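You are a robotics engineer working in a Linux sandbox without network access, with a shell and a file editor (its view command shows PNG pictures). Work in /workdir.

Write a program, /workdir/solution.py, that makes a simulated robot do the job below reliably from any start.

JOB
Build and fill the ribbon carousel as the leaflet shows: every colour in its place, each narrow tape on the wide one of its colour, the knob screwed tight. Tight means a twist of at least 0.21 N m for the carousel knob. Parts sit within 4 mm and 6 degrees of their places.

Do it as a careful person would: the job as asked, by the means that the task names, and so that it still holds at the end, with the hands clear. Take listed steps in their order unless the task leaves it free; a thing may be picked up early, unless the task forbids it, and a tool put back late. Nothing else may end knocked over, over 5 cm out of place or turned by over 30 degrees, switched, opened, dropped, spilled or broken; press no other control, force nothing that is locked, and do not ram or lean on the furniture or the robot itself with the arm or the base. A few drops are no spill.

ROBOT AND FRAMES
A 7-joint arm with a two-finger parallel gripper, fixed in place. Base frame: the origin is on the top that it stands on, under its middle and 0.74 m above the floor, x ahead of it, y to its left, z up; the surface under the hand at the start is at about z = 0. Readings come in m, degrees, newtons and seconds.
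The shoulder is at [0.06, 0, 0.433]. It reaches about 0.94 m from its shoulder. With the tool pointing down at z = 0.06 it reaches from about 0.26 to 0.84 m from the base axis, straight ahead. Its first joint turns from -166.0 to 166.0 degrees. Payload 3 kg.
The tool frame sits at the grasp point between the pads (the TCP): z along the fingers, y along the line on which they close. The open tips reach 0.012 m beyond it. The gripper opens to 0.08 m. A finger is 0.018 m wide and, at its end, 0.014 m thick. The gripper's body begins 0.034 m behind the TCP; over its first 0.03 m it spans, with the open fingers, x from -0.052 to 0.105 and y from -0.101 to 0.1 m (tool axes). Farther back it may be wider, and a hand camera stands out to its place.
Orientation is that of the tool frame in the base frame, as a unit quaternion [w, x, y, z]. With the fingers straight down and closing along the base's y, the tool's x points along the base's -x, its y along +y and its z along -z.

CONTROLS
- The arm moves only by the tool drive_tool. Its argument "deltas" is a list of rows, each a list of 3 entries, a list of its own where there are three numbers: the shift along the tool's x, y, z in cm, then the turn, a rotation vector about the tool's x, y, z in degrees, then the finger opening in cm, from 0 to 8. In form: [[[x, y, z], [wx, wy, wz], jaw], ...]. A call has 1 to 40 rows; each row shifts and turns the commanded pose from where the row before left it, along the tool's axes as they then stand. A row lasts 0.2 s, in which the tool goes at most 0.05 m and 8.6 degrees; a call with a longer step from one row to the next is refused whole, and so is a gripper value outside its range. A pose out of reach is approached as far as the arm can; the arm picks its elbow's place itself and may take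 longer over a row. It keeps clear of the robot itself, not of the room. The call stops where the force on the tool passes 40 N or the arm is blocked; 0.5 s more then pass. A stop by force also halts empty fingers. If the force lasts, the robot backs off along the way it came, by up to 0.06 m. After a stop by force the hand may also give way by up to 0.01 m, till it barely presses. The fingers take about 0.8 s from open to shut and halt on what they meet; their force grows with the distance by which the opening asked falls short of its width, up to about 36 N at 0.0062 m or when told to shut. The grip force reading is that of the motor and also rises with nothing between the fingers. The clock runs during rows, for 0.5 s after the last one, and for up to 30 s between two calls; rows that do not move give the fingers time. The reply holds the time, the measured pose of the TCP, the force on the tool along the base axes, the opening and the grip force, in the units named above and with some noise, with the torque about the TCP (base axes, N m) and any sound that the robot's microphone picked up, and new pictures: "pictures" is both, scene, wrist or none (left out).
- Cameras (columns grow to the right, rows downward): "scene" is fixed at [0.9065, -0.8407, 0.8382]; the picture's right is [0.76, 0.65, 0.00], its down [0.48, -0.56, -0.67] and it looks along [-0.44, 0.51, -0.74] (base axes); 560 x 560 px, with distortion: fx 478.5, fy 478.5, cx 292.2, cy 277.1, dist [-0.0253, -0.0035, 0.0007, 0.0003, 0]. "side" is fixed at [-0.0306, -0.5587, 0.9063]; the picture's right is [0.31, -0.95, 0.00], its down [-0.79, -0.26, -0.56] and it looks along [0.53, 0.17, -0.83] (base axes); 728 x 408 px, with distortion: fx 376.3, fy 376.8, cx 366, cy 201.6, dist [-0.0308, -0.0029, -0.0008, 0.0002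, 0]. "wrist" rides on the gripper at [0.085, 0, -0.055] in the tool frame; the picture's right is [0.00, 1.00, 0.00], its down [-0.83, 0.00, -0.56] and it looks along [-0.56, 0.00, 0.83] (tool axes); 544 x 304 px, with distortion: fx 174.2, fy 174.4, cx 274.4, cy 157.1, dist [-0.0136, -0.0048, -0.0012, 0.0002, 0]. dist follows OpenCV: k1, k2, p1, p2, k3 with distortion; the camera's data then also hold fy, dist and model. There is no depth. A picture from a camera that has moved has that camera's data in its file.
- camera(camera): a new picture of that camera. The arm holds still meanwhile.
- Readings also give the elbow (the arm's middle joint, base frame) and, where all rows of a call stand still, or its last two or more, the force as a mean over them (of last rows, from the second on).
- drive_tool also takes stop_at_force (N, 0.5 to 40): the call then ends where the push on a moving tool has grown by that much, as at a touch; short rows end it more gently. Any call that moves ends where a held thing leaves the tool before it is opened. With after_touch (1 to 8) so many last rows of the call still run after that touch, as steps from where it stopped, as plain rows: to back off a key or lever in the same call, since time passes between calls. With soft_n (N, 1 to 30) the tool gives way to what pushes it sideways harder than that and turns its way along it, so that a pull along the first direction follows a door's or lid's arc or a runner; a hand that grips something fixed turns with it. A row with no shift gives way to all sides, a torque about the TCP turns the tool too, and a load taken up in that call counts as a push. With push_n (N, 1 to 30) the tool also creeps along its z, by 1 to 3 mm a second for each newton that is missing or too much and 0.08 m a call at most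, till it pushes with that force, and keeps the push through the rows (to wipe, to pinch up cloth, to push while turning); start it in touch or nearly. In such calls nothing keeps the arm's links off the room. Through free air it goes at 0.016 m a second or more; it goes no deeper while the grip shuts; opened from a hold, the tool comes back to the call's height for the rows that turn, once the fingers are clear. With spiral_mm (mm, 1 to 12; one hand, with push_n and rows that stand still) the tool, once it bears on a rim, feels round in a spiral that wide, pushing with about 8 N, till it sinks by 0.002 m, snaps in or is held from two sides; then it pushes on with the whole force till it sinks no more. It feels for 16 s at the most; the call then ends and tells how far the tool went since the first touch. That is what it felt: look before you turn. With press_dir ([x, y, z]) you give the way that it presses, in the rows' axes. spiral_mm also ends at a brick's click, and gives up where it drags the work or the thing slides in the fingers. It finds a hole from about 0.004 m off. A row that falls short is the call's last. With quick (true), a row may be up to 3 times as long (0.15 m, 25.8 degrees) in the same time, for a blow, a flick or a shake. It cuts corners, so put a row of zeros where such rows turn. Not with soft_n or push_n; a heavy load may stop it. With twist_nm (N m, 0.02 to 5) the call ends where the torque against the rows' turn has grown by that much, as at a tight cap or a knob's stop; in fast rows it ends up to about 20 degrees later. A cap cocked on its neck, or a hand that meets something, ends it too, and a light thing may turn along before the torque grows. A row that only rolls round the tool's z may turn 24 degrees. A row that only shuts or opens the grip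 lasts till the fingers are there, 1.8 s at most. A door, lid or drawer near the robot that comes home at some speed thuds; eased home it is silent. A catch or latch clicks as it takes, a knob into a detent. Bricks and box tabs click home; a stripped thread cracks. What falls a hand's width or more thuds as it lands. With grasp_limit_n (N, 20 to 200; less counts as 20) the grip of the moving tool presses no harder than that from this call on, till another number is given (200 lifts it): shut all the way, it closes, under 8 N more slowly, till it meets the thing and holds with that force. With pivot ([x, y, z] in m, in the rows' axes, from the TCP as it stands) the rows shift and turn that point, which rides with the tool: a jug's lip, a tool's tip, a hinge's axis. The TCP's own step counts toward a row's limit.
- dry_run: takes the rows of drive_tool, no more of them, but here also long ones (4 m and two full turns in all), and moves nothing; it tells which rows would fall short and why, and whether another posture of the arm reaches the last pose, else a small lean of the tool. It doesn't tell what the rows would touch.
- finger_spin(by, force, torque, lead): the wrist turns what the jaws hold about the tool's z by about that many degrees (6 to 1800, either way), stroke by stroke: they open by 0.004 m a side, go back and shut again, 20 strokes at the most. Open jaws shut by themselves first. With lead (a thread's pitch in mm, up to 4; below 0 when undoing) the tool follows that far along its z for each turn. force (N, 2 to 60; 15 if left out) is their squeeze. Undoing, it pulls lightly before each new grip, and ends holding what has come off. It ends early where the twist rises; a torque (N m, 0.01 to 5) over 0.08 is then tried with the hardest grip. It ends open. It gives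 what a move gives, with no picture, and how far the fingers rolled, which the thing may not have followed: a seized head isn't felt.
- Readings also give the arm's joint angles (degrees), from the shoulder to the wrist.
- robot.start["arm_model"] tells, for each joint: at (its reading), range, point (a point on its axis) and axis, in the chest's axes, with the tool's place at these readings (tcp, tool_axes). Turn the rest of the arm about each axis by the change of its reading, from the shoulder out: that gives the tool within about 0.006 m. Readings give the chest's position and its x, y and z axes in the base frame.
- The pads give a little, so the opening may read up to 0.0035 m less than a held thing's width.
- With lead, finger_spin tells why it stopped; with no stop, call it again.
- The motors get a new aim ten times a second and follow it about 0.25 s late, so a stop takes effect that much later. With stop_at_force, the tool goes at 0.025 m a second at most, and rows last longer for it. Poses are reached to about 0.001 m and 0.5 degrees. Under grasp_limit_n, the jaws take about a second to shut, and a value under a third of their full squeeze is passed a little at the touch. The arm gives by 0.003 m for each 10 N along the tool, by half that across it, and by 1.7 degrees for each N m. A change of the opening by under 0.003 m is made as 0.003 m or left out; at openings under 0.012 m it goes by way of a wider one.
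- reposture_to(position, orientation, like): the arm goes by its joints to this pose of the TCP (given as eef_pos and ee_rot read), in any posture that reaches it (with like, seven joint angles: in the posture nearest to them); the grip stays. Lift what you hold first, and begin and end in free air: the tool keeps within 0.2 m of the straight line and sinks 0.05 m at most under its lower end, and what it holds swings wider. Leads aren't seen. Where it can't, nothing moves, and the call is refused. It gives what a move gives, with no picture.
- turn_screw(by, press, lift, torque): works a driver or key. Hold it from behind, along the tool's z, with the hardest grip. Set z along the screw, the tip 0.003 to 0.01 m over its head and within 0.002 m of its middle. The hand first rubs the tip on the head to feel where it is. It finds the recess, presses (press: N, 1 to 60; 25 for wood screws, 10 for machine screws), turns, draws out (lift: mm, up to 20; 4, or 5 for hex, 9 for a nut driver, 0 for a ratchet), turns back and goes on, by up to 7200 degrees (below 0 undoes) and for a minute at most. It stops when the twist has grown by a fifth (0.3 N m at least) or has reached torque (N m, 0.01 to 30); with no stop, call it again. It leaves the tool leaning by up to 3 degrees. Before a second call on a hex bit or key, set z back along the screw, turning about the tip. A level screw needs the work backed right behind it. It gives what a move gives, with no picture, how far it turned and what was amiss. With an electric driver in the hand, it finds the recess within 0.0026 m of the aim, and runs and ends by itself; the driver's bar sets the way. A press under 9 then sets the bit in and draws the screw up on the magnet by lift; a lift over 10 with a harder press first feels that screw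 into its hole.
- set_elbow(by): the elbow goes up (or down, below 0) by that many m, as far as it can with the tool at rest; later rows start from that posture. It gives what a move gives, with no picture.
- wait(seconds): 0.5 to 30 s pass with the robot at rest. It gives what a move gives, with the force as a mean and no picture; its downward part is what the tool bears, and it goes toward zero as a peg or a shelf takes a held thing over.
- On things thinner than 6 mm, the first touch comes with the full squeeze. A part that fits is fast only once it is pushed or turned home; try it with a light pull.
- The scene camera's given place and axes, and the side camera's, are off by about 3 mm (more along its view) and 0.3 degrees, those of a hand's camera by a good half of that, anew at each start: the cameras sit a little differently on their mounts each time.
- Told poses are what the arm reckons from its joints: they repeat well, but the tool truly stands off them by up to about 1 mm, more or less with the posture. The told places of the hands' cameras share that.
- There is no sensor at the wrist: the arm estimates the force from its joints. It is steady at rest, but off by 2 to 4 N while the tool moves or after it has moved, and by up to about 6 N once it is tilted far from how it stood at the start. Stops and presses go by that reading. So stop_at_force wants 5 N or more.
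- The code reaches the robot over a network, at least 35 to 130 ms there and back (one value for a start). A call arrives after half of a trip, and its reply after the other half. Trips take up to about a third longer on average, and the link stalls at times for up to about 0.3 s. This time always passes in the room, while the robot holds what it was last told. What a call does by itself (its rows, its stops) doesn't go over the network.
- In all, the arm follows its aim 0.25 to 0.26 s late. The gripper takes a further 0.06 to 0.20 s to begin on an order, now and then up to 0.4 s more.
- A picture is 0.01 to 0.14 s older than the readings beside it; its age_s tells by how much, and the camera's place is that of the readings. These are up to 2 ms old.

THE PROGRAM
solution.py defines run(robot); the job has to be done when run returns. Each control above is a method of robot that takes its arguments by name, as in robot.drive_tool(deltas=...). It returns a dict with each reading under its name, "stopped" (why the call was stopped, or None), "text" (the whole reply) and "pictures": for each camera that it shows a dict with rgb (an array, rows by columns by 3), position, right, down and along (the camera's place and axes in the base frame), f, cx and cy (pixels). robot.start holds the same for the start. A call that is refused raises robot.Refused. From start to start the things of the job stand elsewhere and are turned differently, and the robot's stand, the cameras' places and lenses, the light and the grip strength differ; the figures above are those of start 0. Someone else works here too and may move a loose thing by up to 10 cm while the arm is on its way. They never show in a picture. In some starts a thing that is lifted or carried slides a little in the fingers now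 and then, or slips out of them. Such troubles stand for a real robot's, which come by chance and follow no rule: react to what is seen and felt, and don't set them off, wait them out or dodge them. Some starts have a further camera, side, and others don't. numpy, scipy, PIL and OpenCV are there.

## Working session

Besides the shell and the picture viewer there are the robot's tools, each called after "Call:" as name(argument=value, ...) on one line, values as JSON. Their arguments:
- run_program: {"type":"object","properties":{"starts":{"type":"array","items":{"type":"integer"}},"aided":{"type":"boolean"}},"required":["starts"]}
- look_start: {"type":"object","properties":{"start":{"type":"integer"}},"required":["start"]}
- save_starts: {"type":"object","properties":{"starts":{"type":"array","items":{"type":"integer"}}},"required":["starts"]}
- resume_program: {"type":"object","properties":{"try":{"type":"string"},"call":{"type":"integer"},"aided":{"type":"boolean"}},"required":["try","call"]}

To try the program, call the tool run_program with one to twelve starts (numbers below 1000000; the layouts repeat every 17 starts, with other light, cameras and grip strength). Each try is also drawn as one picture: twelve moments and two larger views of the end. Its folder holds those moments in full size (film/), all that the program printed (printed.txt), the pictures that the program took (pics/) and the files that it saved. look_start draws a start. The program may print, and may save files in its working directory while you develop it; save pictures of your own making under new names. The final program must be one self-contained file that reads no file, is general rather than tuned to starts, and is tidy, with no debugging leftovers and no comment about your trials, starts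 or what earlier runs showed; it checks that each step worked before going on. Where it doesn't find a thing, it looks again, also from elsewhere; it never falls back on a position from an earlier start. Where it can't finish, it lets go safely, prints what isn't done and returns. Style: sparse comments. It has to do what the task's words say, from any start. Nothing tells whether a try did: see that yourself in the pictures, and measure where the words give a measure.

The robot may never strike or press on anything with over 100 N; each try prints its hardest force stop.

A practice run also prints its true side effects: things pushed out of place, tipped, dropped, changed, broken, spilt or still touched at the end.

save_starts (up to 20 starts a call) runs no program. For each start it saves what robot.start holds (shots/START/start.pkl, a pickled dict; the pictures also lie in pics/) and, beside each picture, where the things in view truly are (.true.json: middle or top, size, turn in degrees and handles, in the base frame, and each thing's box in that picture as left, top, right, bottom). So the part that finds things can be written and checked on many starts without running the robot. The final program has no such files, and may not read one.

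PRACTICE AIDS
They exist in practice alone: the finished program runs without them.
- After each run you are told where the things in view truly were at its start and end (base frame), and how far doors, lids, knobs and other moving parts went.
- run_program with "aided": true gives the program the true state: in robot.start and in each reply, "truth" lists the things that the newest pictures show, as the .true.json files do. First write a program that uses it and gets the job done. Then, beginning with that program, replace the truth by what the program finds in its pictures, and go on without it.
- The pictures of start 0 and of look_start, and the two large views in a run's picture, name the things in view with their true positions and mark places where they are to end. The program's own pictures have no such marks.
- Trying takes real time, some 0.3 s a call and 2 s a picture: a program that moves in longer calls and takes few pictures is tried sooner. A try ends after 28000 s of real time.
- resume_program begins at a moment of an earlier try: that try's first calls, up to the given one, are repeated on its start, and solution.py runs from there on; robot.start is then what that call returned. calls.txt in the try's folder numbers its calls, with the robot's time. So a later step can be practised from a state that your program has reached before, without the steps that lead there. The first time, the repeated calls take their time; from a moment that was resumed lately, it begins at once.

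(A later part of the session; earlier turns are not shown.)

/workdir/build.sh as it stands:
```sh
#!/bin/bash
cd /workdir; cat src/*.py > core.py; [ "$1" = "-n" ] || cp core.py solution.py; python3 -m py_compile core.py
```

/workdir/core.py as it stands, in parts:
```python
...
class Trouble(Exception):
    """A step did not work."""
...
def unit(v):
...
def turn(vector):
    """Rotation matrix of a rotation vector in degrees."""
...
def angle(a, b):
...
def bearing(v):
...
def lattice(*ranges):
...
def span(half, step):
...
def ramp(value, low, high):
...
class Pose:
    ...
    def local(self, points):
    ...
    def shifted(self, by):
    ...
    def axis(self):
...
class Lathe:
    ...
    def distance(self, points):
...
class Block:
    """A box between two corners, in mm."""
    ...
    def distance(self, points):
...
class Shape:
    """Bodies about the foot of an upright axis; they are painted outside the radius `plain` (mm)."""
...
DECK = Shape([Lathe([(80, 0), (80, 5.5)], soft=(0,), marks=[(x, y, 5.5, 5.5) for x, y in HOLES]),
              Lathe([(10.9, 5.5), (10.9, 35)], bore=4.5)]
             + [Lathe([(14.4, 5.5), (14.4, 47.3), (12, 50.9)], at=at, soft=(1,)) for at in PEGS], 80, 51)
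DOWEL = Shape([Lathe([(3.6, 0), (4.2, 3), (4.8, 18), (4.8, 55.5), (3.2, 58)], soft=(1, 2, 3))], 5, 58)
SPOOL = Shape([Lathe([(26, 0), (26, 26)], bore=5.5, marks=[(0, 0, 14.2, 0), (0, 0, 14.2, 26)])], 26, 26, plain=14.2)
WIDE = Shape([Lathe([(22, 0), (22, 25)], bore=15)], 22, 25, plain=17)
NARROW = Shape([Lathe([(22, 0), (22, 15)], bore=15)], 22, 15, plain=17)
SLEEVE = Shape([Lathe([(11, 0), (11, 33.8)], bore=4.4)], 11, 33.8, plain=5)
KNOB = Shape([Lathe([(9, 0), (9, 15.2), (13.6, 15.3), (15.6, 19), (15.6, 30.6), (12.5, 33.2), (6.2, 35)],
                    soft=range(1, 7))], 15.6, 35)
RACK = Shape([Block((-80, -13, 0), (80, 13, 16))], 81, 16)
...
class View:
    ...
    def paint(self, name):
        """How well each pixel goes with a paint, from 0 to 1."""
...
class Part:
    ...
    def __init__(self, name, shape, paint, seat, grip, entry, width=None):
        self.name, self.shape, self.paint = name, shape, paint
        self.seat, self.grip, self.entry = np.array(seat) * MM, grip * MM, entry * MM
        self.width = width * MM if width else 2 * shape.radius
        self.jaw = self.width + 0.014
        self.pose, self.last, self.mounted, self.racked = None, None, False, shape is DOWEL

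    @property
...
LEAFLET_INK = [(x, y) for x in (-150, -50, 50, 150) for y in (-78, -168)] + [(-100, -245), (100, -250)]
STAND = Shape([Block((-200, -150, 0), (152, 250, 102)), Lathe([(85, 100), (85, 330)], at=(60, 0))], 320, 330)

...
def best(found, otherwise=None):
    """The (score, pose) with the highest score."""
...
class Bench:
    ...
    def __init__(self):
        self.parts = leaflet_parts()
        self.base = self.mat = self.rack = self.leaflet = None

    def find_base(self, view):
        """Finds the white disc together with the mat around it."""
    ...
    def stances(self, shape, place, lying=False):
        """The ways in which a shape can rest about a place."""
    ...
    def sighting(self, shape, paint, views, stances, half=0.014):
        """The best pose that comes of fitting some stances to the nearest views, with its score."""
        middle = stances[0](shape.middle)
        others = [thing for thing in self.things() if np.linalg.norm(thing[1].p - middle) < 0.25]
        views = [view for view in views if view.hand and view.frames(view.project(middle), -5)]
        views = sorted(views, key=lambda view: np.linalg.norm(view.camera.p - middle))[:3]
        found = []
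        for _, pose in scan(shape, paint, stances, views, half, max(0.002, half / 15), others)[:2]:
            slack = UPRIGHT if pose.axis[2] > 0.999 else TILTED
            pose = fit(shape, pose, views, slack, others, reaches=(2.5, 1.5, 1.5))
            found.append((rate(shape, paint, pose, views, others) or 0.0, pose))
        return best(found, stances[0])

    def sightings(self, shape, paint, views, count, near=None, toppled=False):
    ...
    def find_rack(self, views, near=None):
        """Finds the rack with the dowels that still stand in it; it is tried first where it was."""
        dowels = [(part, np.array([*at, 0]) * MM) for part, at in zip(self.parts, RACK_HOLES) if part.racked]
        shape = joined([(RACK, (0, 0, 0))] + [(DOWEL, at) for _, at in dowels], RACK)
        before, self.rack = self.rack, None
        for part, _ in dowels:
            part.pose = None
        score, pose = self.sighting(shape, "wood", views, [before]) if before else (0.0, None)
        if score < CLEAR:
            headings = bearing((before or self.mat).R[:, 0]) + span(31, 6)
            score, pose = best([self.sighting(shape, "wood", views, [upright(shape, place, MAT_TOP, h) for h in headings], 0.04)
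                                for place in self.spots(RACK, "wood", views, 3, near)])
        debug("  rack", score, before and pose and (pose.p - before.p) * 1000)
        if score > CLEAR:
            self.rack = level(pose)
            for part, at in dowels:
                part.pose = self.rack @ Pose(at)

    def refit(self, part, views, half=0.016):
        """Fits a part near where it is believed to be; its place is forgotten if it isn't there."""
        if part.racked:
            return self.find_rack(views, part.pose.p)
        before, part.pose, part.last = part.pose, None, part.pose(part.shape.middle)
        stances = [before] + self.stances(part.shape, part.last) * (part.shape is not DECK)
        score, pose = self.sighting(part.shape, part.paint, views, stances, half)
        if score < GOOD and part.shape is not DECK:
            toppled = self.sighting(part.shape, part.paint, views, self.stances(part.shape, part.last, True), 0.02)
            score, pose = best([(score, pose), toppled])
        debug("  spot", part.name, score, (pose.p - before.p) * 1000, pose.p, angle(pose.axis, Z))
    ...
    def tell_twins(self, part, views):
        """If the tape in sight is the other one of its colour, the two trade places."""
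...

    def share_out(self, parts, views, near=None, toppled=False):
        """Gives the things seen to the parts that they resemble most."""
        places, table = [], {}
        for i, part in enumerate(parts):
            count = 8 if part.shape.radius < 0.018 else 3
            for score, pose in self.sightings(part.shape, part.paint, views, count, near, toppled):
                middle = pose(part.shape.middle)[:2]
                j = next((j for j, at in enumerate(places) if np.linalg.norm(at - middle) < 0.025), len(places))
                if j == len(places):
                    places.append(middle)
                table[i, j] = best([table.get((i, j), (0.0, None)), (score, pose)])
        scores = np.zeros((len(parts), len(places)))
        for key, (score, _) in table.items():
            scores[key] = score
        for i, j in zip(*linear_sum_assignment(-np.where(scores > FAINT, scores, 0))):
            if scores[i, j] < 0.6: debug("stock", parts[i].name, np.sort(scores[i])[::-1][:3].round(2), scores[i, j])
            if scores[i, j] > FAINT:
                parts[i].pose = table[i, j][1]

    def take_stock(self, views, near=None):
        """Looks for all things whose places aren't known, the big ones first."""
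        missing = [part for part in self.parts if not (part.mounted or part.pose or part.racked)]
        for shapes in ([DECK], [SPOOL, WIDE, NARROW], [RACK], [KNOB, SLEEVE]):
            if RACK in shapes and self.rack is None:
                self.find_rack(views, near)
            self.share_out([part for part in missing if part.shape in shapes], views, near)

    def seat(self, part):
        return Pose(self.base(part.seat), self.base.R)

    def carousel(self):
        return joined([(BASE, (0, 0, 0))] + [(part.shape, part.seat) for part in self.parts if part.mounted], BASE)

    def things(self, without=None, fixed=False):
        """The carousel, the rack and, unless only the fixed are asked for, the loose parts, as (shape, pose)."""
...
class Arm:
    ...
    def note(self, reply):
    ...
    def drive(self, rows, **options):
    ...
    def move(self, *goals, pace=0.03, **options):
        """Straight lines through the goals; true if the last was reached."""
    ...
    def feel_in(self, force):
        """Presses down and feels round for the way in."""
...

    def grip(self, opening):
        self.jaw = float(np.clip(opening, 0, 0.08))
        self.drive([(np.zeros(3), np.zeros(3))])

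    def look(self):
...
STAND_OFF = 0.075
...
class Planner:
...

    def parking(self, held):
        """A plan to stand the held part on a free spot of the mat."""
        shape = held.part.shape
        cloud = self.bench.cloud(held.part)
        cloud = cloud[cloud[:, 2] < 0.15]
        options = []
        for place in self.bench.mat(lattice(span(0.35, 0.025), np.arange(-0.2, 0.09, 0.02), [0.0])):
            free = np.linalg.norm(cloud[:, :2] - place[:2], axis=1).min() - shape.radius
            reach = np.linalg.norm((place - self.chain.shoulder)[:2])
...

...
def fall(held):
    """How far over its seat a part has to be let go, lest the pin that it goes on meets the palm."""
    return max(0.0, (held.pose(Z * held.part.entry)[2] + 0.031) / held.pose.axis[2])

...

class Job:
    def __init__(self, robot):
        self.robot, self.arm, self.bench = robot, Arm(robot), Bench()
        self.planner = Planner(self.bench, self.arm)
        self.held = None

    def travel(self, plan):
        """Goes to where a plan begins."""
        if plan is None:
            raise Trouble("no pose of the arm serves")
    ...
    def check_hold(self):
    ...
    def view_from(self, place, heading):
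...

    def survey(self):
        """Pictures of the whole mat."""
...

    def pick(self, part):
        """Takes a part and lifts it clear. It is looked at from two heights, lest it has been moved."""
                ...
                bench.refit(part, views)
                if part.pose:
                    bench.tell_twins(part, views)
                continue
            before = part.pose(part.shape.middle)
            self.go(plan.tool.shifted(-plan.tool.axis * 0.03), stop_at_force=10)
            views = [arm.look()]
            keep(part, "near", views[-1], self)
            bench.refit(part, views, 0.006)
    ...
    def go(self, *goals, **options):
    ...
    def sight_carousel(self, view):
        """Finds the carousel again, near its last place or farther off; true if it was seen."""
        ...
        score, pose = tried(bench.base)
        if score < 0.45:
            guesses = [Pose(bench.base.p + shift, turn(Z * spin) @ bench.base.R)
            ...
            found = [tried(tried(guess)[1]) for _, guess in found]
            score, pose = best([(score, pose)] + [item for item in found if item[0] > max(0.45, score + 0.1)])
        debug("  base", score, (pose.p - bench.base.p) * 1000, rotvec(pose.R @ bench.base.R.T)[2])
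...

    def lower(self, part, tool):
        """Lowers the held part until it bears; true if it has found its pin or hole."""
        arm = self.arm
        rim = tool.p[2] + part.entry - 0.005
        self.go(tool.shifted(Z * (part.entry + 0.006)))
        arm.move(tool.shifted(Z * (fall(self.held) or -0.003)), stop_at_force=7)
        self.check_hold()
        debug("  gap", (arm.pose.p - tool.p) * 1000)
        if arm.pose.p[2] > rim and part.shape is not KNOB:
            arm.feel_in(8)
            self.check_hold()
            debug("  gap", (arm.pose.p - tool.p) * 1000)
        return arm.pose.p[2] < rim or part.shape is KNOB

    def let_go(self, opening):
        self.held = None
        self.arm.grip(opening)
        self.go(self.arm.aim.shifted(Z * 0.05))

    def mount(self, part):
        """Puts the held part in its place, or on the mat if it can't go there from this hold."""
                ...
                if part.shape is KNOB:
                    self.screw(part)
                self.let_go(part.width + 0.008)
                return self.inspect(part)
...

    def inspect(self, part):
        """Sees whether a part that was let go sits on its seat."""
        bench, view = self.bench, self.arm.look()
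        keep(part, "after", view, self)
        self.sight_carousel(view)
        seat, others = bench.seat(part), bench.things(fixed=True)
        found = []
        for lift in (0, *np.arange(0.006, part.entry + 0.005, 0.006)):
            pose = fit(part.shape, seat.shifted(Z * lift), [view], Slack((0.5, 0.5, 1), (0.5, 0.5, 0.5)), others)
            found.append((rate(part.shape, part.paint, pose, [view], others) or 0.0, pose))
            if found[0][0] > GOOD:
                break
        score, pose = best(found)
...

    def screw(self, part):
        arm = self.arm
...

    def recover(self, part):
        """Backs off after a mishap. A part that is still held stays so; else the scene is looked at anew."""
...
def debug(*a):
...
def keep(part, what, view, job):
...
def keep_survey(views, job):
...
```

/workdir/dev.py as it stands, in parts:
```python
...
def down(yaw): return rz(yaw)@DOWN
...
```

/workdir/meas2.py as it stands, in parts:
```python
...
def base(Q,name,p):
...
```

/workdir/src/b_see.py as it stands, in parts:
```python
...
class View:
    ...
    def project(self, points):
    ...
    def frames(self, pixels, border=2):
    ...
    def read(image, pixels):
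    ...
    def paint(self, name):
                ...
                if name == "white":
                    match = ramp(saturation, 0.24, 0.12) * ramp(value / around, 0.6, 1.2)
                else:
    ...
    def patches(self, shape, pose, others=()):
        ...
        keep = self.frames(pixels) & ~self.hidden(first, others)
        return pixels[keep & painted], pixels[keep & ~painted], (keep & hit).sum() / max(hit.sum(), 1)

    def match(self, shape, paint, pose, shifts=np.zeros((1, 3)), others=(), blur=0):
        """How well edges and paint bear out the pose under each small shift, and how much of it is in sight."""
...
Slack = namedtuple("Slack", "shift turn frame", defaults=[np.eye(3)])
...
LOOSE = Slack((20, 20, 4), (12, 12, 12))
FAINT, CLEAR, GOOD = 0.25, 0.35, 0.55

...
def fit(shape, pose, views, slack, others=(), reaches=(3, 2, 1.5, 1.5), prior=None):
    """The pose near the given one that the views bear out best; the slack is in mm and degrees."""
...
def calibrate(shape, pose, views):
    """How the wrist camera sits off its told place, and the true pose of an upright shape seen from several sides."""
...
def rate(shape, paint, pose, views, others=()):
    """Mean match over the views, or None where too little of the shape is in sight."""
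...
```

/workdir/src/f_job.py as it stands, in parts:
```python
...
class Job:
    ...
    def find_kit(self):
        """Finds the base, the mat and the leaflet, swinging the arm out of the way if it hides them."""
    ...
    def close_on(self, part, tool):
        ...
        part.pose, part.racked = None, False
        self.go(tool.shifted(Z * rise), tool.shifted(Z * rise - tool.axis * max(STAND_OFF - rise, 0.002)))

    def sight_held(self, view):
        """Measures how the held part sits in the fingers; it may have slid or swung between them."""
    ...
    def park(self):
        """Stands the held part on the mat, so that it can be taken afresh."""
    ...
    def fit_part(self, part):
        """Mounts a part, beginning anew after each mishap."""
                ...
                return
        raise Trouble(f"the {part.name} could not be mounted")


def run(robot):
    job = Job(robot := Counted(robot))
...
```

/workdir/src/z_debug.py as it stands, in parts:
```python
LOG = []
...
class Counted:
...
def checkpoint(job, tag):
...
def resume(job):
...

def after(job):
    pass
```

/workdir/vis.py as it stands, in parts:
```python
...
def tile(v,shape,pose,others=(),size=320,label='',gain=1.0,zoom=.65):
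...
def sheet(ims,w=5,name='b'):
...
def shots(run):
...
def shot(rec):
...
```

Call:
resume_program(try="014_start14", call=333, aided=true)

```text
start 14: the program ran to its end; ended at 819 s after 130 calls; force stops 0; side effects: none; picture: runs/018_start14/film.png
truly, at the start (base frame, m): spool dowel middle [0.342, -0.478, 0.038], turned 0.0 degrees; ribbon spool middle [0.049, -0.447, 0.022], turned 179.0 degrees; spool dowel middle [0.387, -0.478, 0.038], turned 0.0 degrees; ribbon spool middle [0.462, -0.55, 0.02], turned 17.0 degrees; spool dowel middle [0.432, -0.478, 0.038], turned 0.0 degrees; ribbon spool middle [0.747, -0.44, 0.022], turned 3.0 degrees; spool dowel middle [0.477, -0.478, 0.038], turned 0.0 degrees; ribbon spool middle [0.26, -0.358, 0.022], turned 0.0 degrees; carousel deck middle [0.12, -0.303, 0.035], turned 0.0 degrees; wide washi tape roll middle [0.626, -0.403, 0.022], turned -18.0 degrees; narrow washi tape roll middle [0.252, -0.277, 0.017], turned -128.0 degrees; wide washi tape roll middle [0.284, -0.56, 0.018], turned 57.0 degrees; narrow washi tape roll middle [0.568, -0.245, 0.017], turned -7.0 degrees; wide washi tape roll middle [0.769, -0.233, 0.022], turned 58.0 degrees; narrow washi tape roll middle [0.647, -0.515, 0.017], turned -14.0 degrees; wide washi tape roll middle [0.559, -0.523, 0.022], turned -96.0 degrees
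truly, at the end (base frame, m): spool dowel middle [0.476, -0.329, 0.044], turned 108.0 degrees; ribbon spool middle [0.476, -0.33, 0.044], turned 20.0 degrees; spool dowel middle [0.416, -0.265, 0.044], turned 176.0 degrees; ribbon spool middle [0.416, -0.265, 0.044], turned -16.0 degrees; spool dowel middle [0.352, -0.324, 0.044], turned -16.0 degrees; ribbon spool middle [0.351, -0.324, 0.044], turned 41.0 degrees; spool dowel middle [0.411, -0.388, 0.044], turned 46.0 degrees; ribbon spool middle [0.411, -0.389, 0.044], turned 28.0 degrees; carousel deck middle [0.413, -0.327, 0.088], turned -4.0 degrees; wide washi tape roll middle [0.454, -0.292, 0.081], turned -172.0 degrees; narrow washi tape roll middle [0.454, -0.293, 0.101], turned 147.0 degrees; wide washi tape roll middle [0.377, -0.286, 0.081], turned -47.0 degrees; narrow washi tape roll middle [0.378, -0.287, 0.101], turned -80.0 degrees; wide washi tape roll middle [0.373, -0.362, 0.081], turned 3.0 degrees; narrow washi tape roll middle [0.372, -0.363, 0.101], turned -69.0 degrees; wide washi tape roll middle [0.448, -0.368, 0.081], turned -100.0 degrees
[('l deck', -2.0)]
[('l deck', -2.0)]
tighten 24 0.2 turned 0.7 STOP 26.2 -0.22 [] [('l deck', -2.0)]
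tighten 24 0.25 turned 1.1 STOP 26.1 -0.18 [] [('l deck', -2.0)]
tighten 24 0.3 turned 1.5 STOP 25.9 -0.35 [] [('l deck', -2.0)]
tighten 24 0.35 turned 1.1 STOP 26.4 -0.11 [] [('l deck', -2.0)]
tighten 24 0.4 turned 1.8 STOP 26.1 -0.37 [] [('l deck', -2.0)]
tighten 24 0.45 turned 22.0 STOP 25.9 -0.11 [] [('l deck', -2.0)]
tighten 24 0.5 turned 23.4 - 26.0 0.28 [] [('l deck', -2.0)]
tighten 24 0.6 turned 22.9 - 26.6 0.44 [] [('l deck', -3.0)]
tighten 24 1 turned 23.6 - 25.7 0.3 [] [('l deck', -5.0)]
tighten 24 1 turned 23.1 - 26.5 0.22 [] [('l deck', -7.0)]
undo -12 1 turned -11.4 - 25.7 -0.25 [] [('l deck', -7.0)]
undo -12 1 turned -11.6 - 26.0 -0.28 [] [('l deck', -4.0)]
undo -12 1 turned -11.4 - 25.7 -0.14 [] [('l deck', -4.0)]
undo -12 1 turned -11.6 - 25.6 -0.09 [] [('l deck', -4.0)]
undo -12 1 turned -11.5 - 25.8 -0.17 [] [('l deck', -4.0)]
tighten on 30 0.1 turned 24.1 STOP 25.7 -0.38 [] [('l deck', -4.0)]
tighten on 30 0.1 turned 0.7 STOP 25.4 -0.26 [] [('l deck', -4.0)]
tighten on 30 0.13 turned 0.9 STOP 25.6 -0.07 [] [('l deck', -4.0)]
tighten on 30 0.16 turned 1.2 STOP 25.6 -0.22 [] [('l deck', -4.0)]
tighten on 30 0.19 turned 0.6 STOP 26.2 -0.01 [] [('l deck', -4.0)]
tighten on 30 0.22 turned 0.5 STOP 26.0 -0.28 [] [('l deck', -4.0)]
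tighten on 30 0.25 turned 0.6 STOP 26.5 -0.32 [] [('l deck', -4.0)]
tighten on 30 0.28 turned 2.5 STOP 25.7 -0.06 [] [('l deck', -4.0)]
tighten on 30 0.31 turned 1.8 STOP 26.7 -0.45 [] [('l deck', -4.0)]
tighten on 30 0.35 turned 2.0 STOP 26.0 -0.38 [] [('l deck', -4.0)]
```

```bash
cd /workdir
python3 - <<'EOF'
from vis import *
ims=[]
for run in ('014_start2','014_start5','014_start7','014_start14'):
    vs,b,h,p=shot(shots(run)[0])
    v=vs[3]
    xs,ys=np.arange(-0.40,-0.20,0.0005),np.arange(-0.14,-0.26,-0.0005)
    g=b.mat(lattice(xs,ys,[0.0])).reshape(len(xs),len(ys),3).transpose(1,0,2)
    im=np.uint8(np.clip(v.read(v.rgb,v.project(g)),0,255)).copy()
    for x in range(0,400,40): cv2.line(im,(x,0),(x,6),(255,0,0)); cv2.putText(im,str(int(-400+x/2)),(x,18),0,.3,(255,0,0))
    for y in range(0,240,40): cv2.line(im,(0,y),(6,y),(255,0,0)); cv2.putText(im,str(int(-140-y/2)),(8,y+3),0,.3,(255,0,0))
    ims.append(im)
sheet(ims,4)
EOF
grep -n -B3 -A14 "TROUBLE the wide yellow\|TROUBLE the narrow yellow" runs/014_start2/log.txt | cut -c1-150
```

```text
179-  spot wide yellow tape 0.825 [-0.07, -0.01, 0.17] [0.6953, 0.3765, 0.0088] 0.131
180-  closed 0.043 0.044 [0.19, -0.0, 15.91]
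181-   SHORT [-0.3518, -0.3181, 0.3066] stopped in row 4: the held thing left the tool; the commanded pose is now the measured one [30.0, 61.0, 0.0, 7
182:TROUBLE the wide yellow tape left the fingers [0.695, 0.3761, 0.1001] 0.019
183-== wide yellow tape call 207 t 326.1
184-route 1 [[0.695, 0.376, 0.17]] [31.0, 53.0, -0.0, 77.0, -0.0, 50.0, -0.0]
185-route 1 [[0.695, 0.376, 0.17]] [31.0, 53.0, -0.0, 77.0, -0.0, 50.0, 90.0]
186- grasp wide yellow tape 2.894 [0.0, -0.0, -1.0] 120.0
187-route 1 [[0.694, 0.377, 0.099]] [31.0, 61.0, -0.0, 73.0, -0.0, 46.0, 91.0]
188-  spot wide yellow tape 0.848 [0.09, -0.08, 0.39] [0.6945, 0.3765, 0.0086] 0.104
189-  twins 0.848 0.624
190- grasp wide yellow tape 2.881 [0.0, -0.0, -1.0] 120.0
191-  spot wide yellow tape 0.848 [-0.13, 0.25, -0.02] [0.6944, 0.3768, 0.0086] 0.182
192-  closed 0.043 0.044 [0.08, 0.0, 15.77]
193- berth 3.036 -125.063
194-route 2 [[0.554, 0.113, 0.209], [0.554, 0.113, 0.149]] [13.0, 25.0, -0.0, 135.0, -0.0, 21.0, -42.0]
195-  held 0.742 [0.09, -0.38, -0.1] [-0.02, 0.0, -0.0]
196-  base 0.49 [-0.13, -0.13, 0.0] 0.299
--
252-  closed 0.042 0.044 [-2.3, 0.0, 17.11]
253- berth 1.576 -95.853
254-route 2 [[0.695, 0.195, 0.152], [0.552, 0.113, 0.15]] [21.0, 25.0, -7.0, 132.0, -15.0, 27.0, -56.0]
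255:TROUBLE the narrow yellow tape left the fingers [0.7718, 0.254, 0.1145] 0.0
256-   OFF [-1.16, -0.11, -3.12]
257-== narrow yellow tape call 288 t 465.6
258-route 1 [[0.772, 0.254, 0.17]] [20.0, 57.0, -0.0, 69.0, -0.0, 54.0, -0.0]
259-route 1 [[0.772, 0.254, 0.17]] [20.0, 57.0, -0.0, 69.0, -0.0, 54.0, 90.0]
260- grasp narrow yellow tape 2.564 [0.0, -0.0, -1.0] 110.0
261-route 1 [[0.78, 0.263, 0.098]] [20.0, 68.0, -0.0, 59.0, -0.0, 52.0, 90.0]
262-  spot narrow yellow tape 0.856 [-0.6012, 0.3275, 0.2362] [0.7792, 0.2636, 0.0086] 0.012
263- grasp narrow yellow tape 2.533 [-0.0, -0.0, -1.0] 110.0
264-  spot narrow yellow tape 0.842 [0.7437, -0.3301, 0.1343] [0.78, 0.2633, 0.0087] 0.023
265-  closed 0.042 0.044 [0.04, 0.0, 14.01]
266- berth 2.475 -135.853
267-route 2 [[0.552, 0.112, 0.207], [0.552, 0.112, 0.147]] [13.0, 25.0, 0.0, 135.0, 0.0, 20.0, -31.0]
268-  held 0.606 [2.16, -0.24, 0.88] [-0.01, 0.09, 0.0]
269-  base 0.562 [0.01, 0.25, 0.0] 0.015
```

View /workdir/view/b.png

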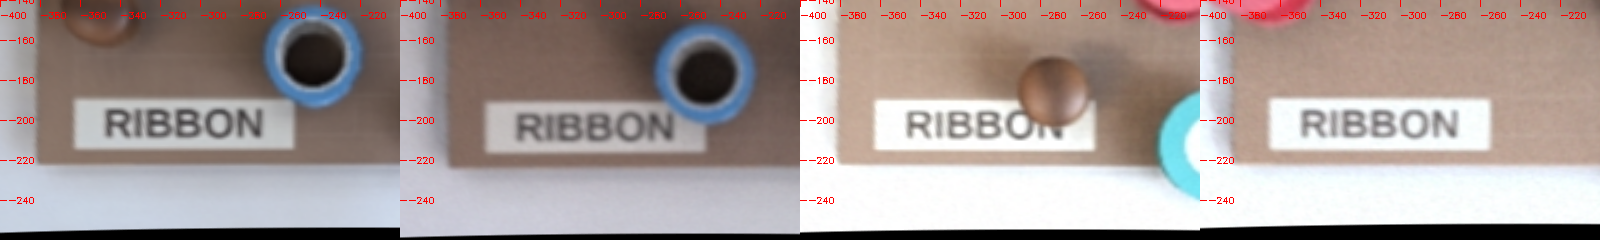

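```bash
cd /workdir; cat > ed.py <<'EOF'
def sub(path, old, new, count=1):
    path='/workdir/src/'+path if '/' not in path else path
    s=open(path).read()
    assert s.count(old)>=1, (path, old)
    open(path,'w').write(s.replace(old,new,count))
def between(path, start, end, new):
    path='/workdir/src/'+path if '/' not in path else path
    s=open(path).read(); i=s.index(start); j=s.index(end,i) if end else len(s)
    open(path,'w').write(s[:i]+new+s[j:])
EOF
python3 - <<'EOF'
from ed import *
b,c,d,f='b_see.py','c_world.py','d_arm.py','f_job.py'
sub(b,'''        return pixels[keep & painted], pixels[keep & ~painted], (keep & hit).sum() / max(hit.sum(), 1)
''','''        bare = pixels[keep & ~painted]
        if shape is SLEEVE and abs(pose.axis @ frame[:, 2]) > 0.5:
            mouth = middle - pose.axis * np.sign(pose.axis @ frame[:, 2]) * shape.height / 2
            bare = np.vstack([bare, np.tile(self.project(mouth), (len(bare), 1))])
        return pixels[keep & painted], bare, (keep & hit).sum() / max(hit.sum(), 1)
''')
sub(c,'STAND = Shape(','LABEL = Block((-362, -215, 0), (-252, -190, 40))\nSTAND = Shape(')
sub(c,'''        self.base = self.mat = self.rack = self.leaflet = None
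''','''        self.base = self.mat = self.rack = self.leaflet = None
        self.blanks = []
''')
sub(c,'''            found.append((rate(shape, paint, pose, views, others) or 0.0, pose))
        return best(found, stances[0])
''','''            found.append(((rate(shape, paint, pose, views, others) or 0.0) * self.trust(shape, pose), pose))
        return best(found, stances[0])

    def trust(self, shape, pose):
        """Less than 1 at places that have proved empty, and where the mat's white label may pass for the sleeve."""
        middle = pose(shape.middle)
        trust = 0.6 ** sum(np.linalg.norm(middle - place) < 0.02 for other, place in self.blanks if other is shape)
        if shape is SLEEVE and LABEL.distance(self.mat.local(middle)) < 0.008:
            trust *= 0.75 if abs(pose.axis[2]) > 0.6 else 0.4
        return trust
''')
sub(c,'''        if score > CLEAR:
            part.pose = pose

''','''        if score > CLEAR:
            part.pose = pose

    def review(self, target, views):
        """Checks the neighbours of a part, lest one of them has been moved into the fingers' way."""
        for part in self.parts:
            if part is target or not part.pose or part.racked or np.linalg.norm(part.pose.p - target.pose.p) > 0.16:
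                continue
            score, share = views[0].match(part.shape, part.paint, part.pose, others=self.things(part))
            if share > 0.8 and score[0] < FAINT:
                self.refit(part, views)
                if part.pose is None:
                    self.share_out([part], views, FAIR, part.last)

''')
sub(b,'FAINT, CLEAR, GOOD = 0.25, 0.35, 0.55','FAINT, CLEAR, FAIR, GOOD = 0.25, 0.35, 0.45, 0.55')
sub(c,'def share_out(self, parts, views, near=None, toppled=False):','def share_out(self, parts, views, least, near=None, toppled=False):')
sub(c,'np.where(scores > FAINT, scores, 0)','np.where(scores > least, scores, 0)')
sub(c,'''            if scores[i, j] > FAINT:''','''            if scores[i, j] > least:''')
between(c,'    def take_stock','    def seat','''    def take_stock(self, views):
        """Looks for all things whose places aren't known, the big ones first."""
        missing = [part for part in self.parts if not (part.mounted or part.pose or part.racked)]
        for shapes in ([DECK], [SPOOL, WIDE, NARROW], [RACK], [KNOB, SLEEVE]):
            if RACK in shapes and self.rack is None:
                self.find_rack(views)
            self.share_out([part for part in missing if part.shape in shapes], views, FAINT, toppled=KNOB in shapes)

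''')
between(f,'    def survey','    def pick','''    def survey(self, close=False):
        """Pictures of the whole mat; the close ones look from its other side."""
        mat = self.bench.mat
        if close:
            return [self.view_from(mat((x, y, 0.16)), bearing(mat.R[:, 1]))
                    for y, way in ((-0.17, 1), (0.0, -1)) for x in way * span(0.37, 0.18)]
        return [self.view_from(mat((x, -0.13, 0.22)), bearing(-mat.R[:, 1])) for x in (-0.24, 0, 0.24)]

    def look_around(self, place):
        """Pictures of a place from two sides."""
        azimuth = bearing(place - self.arm.chain.shoulder)
        return [self.view_from(np.r_[place[:2], 0.17], azimuth + side) for side in (180, 90)]

    def search(self, part, views):
        """Looks for a part that isn't where it was: in the views at hand, around its last place, then everywhere."""
        bench = self.bench
        if part.last is not None and not part.racked:
            if views:
                bench.share_out([part], views, FAIR, part.last)
            if part.pose is None:
                views = self.look_around(part.last)
                keep_survey(views, self)
                bench.share_out([part], views, FAIR, part.last, toppled=True)
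        for close in (False, True):
            if part.pose is None:
                views = self.survey(close)
                keep_survey(views, self)
                if part.racked:
                    bench.find_rack(views)
                else:
                    bench.share_out([part], views, FAINT if close else CLEAR, toppled=True)
        if part.pose is None:
            raise Trouble(f"the {part.name} is not to be seen")

''')
sub(f,'''                if part.pose:
                    bench.tell_twins(part, views)
                continue
''','''                if part.pose:
                    bench.review(part, views)
                    bench.tell_twins(part, views)
                else:
                    bench.blanks.append((part.shape, part.last))
                continue
''')
sub(f,'''            self.held = None
            raise Trouble(f"the fingers did not close on the {part.name}")
''','''            self.held = None
            self.bench.blanks.append((part.shape, part.pose(part.shape.middle)))
            raise Trouble(f"the fingers did not close on the {part.name}")
''')
sub(f,'score < 0.45:','score < FAIR:')
sub(f,'max(0.45, score + 0.1)','max(FAIR, score + 0.1)')
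between(f,'    def lower','    def let_go','''    def lower(self, part, tool):
        """Lowers the held part, feeling for the way on wherever it bears early; true if it is on its pin or in its hole."""
        arm = self.arm
        rest = THREAD if part.shape is KNOB else fall(self.held)
        self.go(tool.shifted(Z * (part.entry + 0.006)))
        arm.move(tool.shifted(Z * (rest - 0.003)), stop_at_force=7)
        for _ in range(3):
            self.check_hold()
            gap = arm.pose.p[2] - tool.p[2]
            debug("  gap", (arm.pose.p - tool.p) * 1000, rest * 1000)
            if gap < rest + 0.004:
                return True
            arm.feel_in(8)
            if arm.pose.p[2] - tool.p[2] > gap - 0.002:
                break
        self.check_hold()
        debug("  gap", (arm.pose.p - tool.p) * 1000, rest * 1000)
        return arm.pose.p[2] - tool.p[2] < part.entry - 0.005

''')
sub('e_plan.py','[2] + 0.031) / held','[2] + 0.029) / held')
sub(f,'''class Job:
''','''THREAD = 0.009
PITCH = 1.25
TIGHT = 0.21


class Job:
''')
sub(f,'''                    self.screw(part)
''','''                    self.screw(part, tool)
''')
between(f,'    def screw','    def recover','''    def screw(self, knob, tool):
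        """Runs the knob down its thread and tightens it; `tool` holds it when it is down."""
        arm, bench = self.arm, self.bench
        self.held, turning = None, 720
        for _ in range(10):
            resisted = arm.spin(turning, math.copysign(PITCH, turning))
            if turning < 0:
                turning = 720
                continue
            arm.grip(knob.jaw)
            view = arm.look()
            keep(knob, "spun", view, self)
            score, pose = bench.on_pin(knob, view)
            height = (pose.p - bench.seat(knob).p)[2]
            debug("  spun", resisted, score, height * 1000, arm.pose.p - tool.p)
            if score < FAINT:
                raise Trouble("the knob has not taken its thread")
            self.go(Pose((*arm.pose.p[:2], tool.p[2] + height), arm.pose.R))
            if resisted and height < 0.003:
                break
            turning = -540 if resisted else 720
        else:
            raise Trouble("the knob does not run down its thread")
        # The arm recoils from a twist stop, so the last stroke has none: there the limited grip slips instead.
        knob.tight = any(arm.wring(torque) for torque in TIGHT * np.array([1.3, 1.15, 1.05, 1.05]))
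        debug("  tight", knob.tight)
        arm.wring(None)

''')
between(f,'    def inspect','    def park','''    def inspect(self, part):
        """Sees whether a part that was let go sits on its seat."""
        bench, view = self.bench, self.arm.look()
        keep(part, "after", view, self)
        self.sight_carousel(view)
        seat = bench.seat(part)
        score, pose = bench.on_pin(part, view)
        debug("  after", score, (pose.p - seat.p) * 1000, angle(pose.axis, Z))
        part.mounted = score > FAINT and np.linalg.norm(pose.p - seat.p) < 0.0035
        part.pose, part.last = pose if score > FAINT and not part.mounted else None, seat.p

''')
sub(c,'''    def carousel(self):''','''    def on_pin(self, part, view):
        """Fits a part on its seat or, if it isn't clearly there, anywhere up its pin."""
        others, found = self.things(fixed=True), []
        for lift in np.arange(0, part.entry + 0.005, 0.003 if part.shape is KNOB else 0.006):
            pose = fit(part.shape, self.seat(part).shifted(Z * lift), [view], Slack((0.5, 0.5, 1), (0.5, 0.5, 0.5)), others)
            found.append((rate(part.shape, part.paint, pose, [view], others) or 0.0, pose))
            if found[0][0] > GOOD and part.shape is not KNOB:
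                break
        return best(found)

    def carousel(self):''')
sub(d,'''    def grip(self, opening):
        self.jaw = float(np.clip(opening, 0, 0.08))
        self.drive([(np.zeros(3), np.zeros(3))])
''','''    def grip(self, opening, **options):
        self.jaw = float(np.clip(opening, 0, 0.08))
        reply = self.drive([(np.zeros(3), np.zeros(3))], **options)
        if not opening: debug("  force", reply["finger_force"])

    def spin(self, by, lead):
        """Turns what is between the fingers, stroke by stroke; true if it resisted."""
        reply = self.note(self.robot.finger_spin(by=by, force=15, torque=0.2, lead=lead))
        debug("  spin", reply["stopped"], reply["text"][-60:].replace("\\n", " "))
        self.aim, self.jaw = self.pose, self.opening if by > 0 else 0.0
        return bool(reply["stopped"])

    def wring(self, torque):
        """Grips, turns clockwise by one stroke and opens again; true if the twist rose by the torque."""
        start, opening = self.aim, self.jaw
        self.grip(0, grasp_limit_n=25)
        reply = self.drive([(np.zeros(3), Z * 2.0)] * 12, **({"twist_nm": float(torque)} if torque else {}))
        debug("  wring", torque, reply["stopped"], reply["ft_torque"], reply["finger_force"])
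        self.aim = self.pose
        self.grip(opening, grasp_limit_n=200)
        self.move(start)
        return bool(reply["stopped"])
''')
sub(c,'''        self.pose, self.last, self.mounted, self.racked = None, None, False, shape is DOWEL
''','''        self.pose = self.last = None
        self.racked, self.mounted, self.tight = shape is DOWEL, False, shape is not KNOB
''')
EOF
./build.sh -n; cat > t5.py <<'EOF'
from vis import *
import core,sys,time,glob
core.debug=lambda *a: print('   ',*[np.round(x,2) if isinstance(x,(float,np.ndarray)) else x for x in a])
ims=[]
for run in sys.argv[1:]:
    vs,b,h,p=shot(shots(run)[0]); t=time.time(); print(run)
    b.take_stock(vs); print('  t',round(time.time()-t,1),'missing',[p.name for p in b.parts if not p.pose])
    for p in b.parts[-2:]:
        if p.pose:
            v=min([v for v in vs if v.frames(v.project(p.pose.p),5)],key=lambda v:np.linalg.norm(v.camera.p-p.pose.p))
            ims.append(tile(v,p.shape,p.pose,size=160,label=run[4:],zoom=1.2))
sheet(ims,8)
EOF
python3 t5.py 014_start2 014_start5 014_start7 014_start14
```

```text
014_start2
    stock deck [0.58 0.18 0.07] 0.58
    stock narrow blue tape [0.64 0.58 0.25] 0.58
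    stock narrow pink tape [0.53 0.52 0.37] 0.53
      rack 0.46 None
    stock sleeve [0.37 0.24 0.21] 0.37
    stock knob [0.57 0.2  0.19] 0.57
  t 17.1 missing []
014_start5
    stock narrow green tape [0.51 0.47 0.  ] 0.47
    stock narrow blue tape [0.63 0.57 0.25] 0.57
      rack 0.64 None
  t 16.6 missing []
014_start7
    stock deck [0.58 0.22 0.13] 0.58
    stock narrow green tape [0.56 0.53 0.  ] 0.56
    stock narrow blue tape [0.55 0.48 0.2 ] 0.48
      rack 0.53 None
    stock sleeve [0.33 0.3  0.28] 0.33
    stock knob [0.59 0.34 0.21] 0.59
  t 16.8 missing []
014_start14
    stock purple spool [0.59 0.   0.  ] 0.59
      rack 0.57 None
  t 16.7 missing []
```

View /workdir/view/b.png

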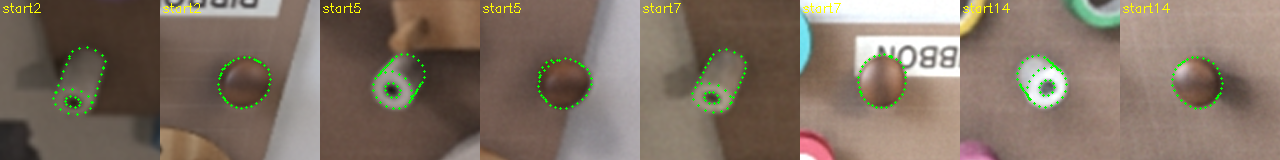

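```bash
cd /workdir; ls runs/010_start1; cat > t6.py <<'EOF'
from vis import *
import core,sys,time,glob
core.debug=lambda *a: None
data=[]
for run in ['014_start2','014_start5','014_start7','014_start14']:
    vs,b,h,p=shot(shots(run)[0]); b.take_stock(vs); data.append((run,vs,b))
for name,(s0,s1,v0,v1) in dict(old=(.24,.12,.6,1.2),a=(.4,.2,.6,1.3),b=(.45,.25,.5,1.5),c=(.35,.2,.7,1.2),d=(.36,.16,.6,1.2)).items():
    out=[]
    for run,vs,b in data:
        sl=b.parts[-2]; true=sl.pose; sl.pose=None
        for v in vs:
            v.paint('white'); hue,sat,val=v.maps['hsv']
            around=cv2.medianBlur(np.uint8(np.clip(val*200,0,255)),51)/np.float32(200)+.02
            v.maps['white']=np.float32(ramp(sat,s0,s1)*ramp(val/around,v0,v1))
        f=b.sightings(SLEEVE,'white',vs,8,None,True); sl.pose=true
        near=[np.linalg.norm(p(SLEEVE.middle)-true(SLEEVE.middle))<.02 for s,p in f]
        out.append((round(max([s for (s,p),n in zip(f,near) if n],default=0),2),round(max([s for (s,p),n in zip(f,near) if not n]),2),near.index(True) if any(near) else -1))
    print(name,out)
EOF
python3 t6.py
```

```text
calls.txt
film
film.png
pics
printed.txt
solution.py
survey.pkl
old [(0.37, 0.24, 0), (0.67, 0.26, 0), (0.33, 0.3, 1), (0.62, 0.31, 0)]
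a [(0.38, 0.2, 0), (0.65, 0.3, 0), (0.43, 0.29, 0), (0.57, 0.25, 0)]
b [(0.33, 0.17, 0), (0.61, 0.26, 0), (0.39, 0.25, 0), (0.55, 0.22, 0)]
c [(0.39, 0.22, 0), (0.66, 0.33, 0), (0.46, 0.27, 0), (0.59, 0.27, 0)]
d [(0.4, 0.24, 0), (0.65, 0.33, 0), (0.43, 0.25, 0), (0.58, 0.28, 0)]
```

```bash
cd /workdir; python3 - <<'EOF'
from ed import *
b,c,d,f='b_see.py','c_world.py','d_arm.py','f_job.py'
sub(b,'ramp(saturation, 0.24, 0.12) * ramp(value / around, 0.6, 1.2)','ramp(saturation, 0.35, 0.2) * ramp(value / around, 0.7, 1.2)')
between(f,'def run(robot):',None,'''    def build(self):
        if not resume(self):
            self.find_kit()
            views = self.calibrate() + self.survey()
            keep_survey(views, self)
            self.bench.take_stock(views)
        for part in self.bench.parts:
            if not part.mounted:
                self.fit_part(part)

    def withdraw(self):
        """Sets down what is still held and lifts the hand clear."""
        arm = self.arm
        if self.held:
            try:
                self.park()
            except Trouble:
                arm.move(arm.aim.shifted(-Z * arm.aim.p[2]), stop_at_force=6)
                arm.grip(arm.opening + 0.01)
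        arm.move(arm.aim.shifted(Z * 0.06))


def run(robot):
    job = Job(robot := Counted(robot))
    try:
        job.build()
    except Trouble as trouble:
        print(f"Stopped: {trouble}.")
    checkpoint(job, "end")
    job.withdraw()
    undone = [part.name for part in job.bench.parts if not (part.mounted and part.tight)]
    print(f"Not done: {', '.join(undone)}." if undone else "The carousel is built and its knob is tight.")
''')
s=open('src/f_job.py').read().replace('''could not be mounted")


    def build''','''could not be mounted")

    def build'''); open('src/f_job.py','w').write(s)
sub(f,'''max(STAND_OFF - rise, 0.002)))
''','''max(STAND_OFF - rise, 0.002)))
        mishap(self, part)
''')
between('z_debug.py','def after(job):',None,'''DROPS = {}


def mishap(job, part):
    import zlib
    a = job.arm
    rng = np.random.default_rng(zlib.crc32((part.name + str(np.round(job.robot.first["eef_pos"], 3))).encode()))
    chance = DROPS.get(part.name.split()[0], DROPS.get(part.name.split()[-1], 0))
    if part.name in LOG or rng.random() >= chance:
        return
    LOG.append(part.name)
    way = unit((job.bench.base.p - a.aim.p) * (1, 1, 0))
    far = rng.uniform(0, 0.06)
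    tilt = 0 if part.shape in (DECK, DOWEL) or rng.random() < 0.4 else 35
    if tilt:
        a.move(Pose(a.aim.p + Z * 0.015, a.aim.R @ turn(Y * -tilt)))
    debug("DROP", part.name, far, tilt, a.aim.p)
    a.jaw = part.jaw
    a.move(a.aim.shifted(way * far + Z * 0.01), pace=0.015)
    a.grip(0)
    job.check_hold()
''')
EOF
./build.sh
```

```text
(no output)
```

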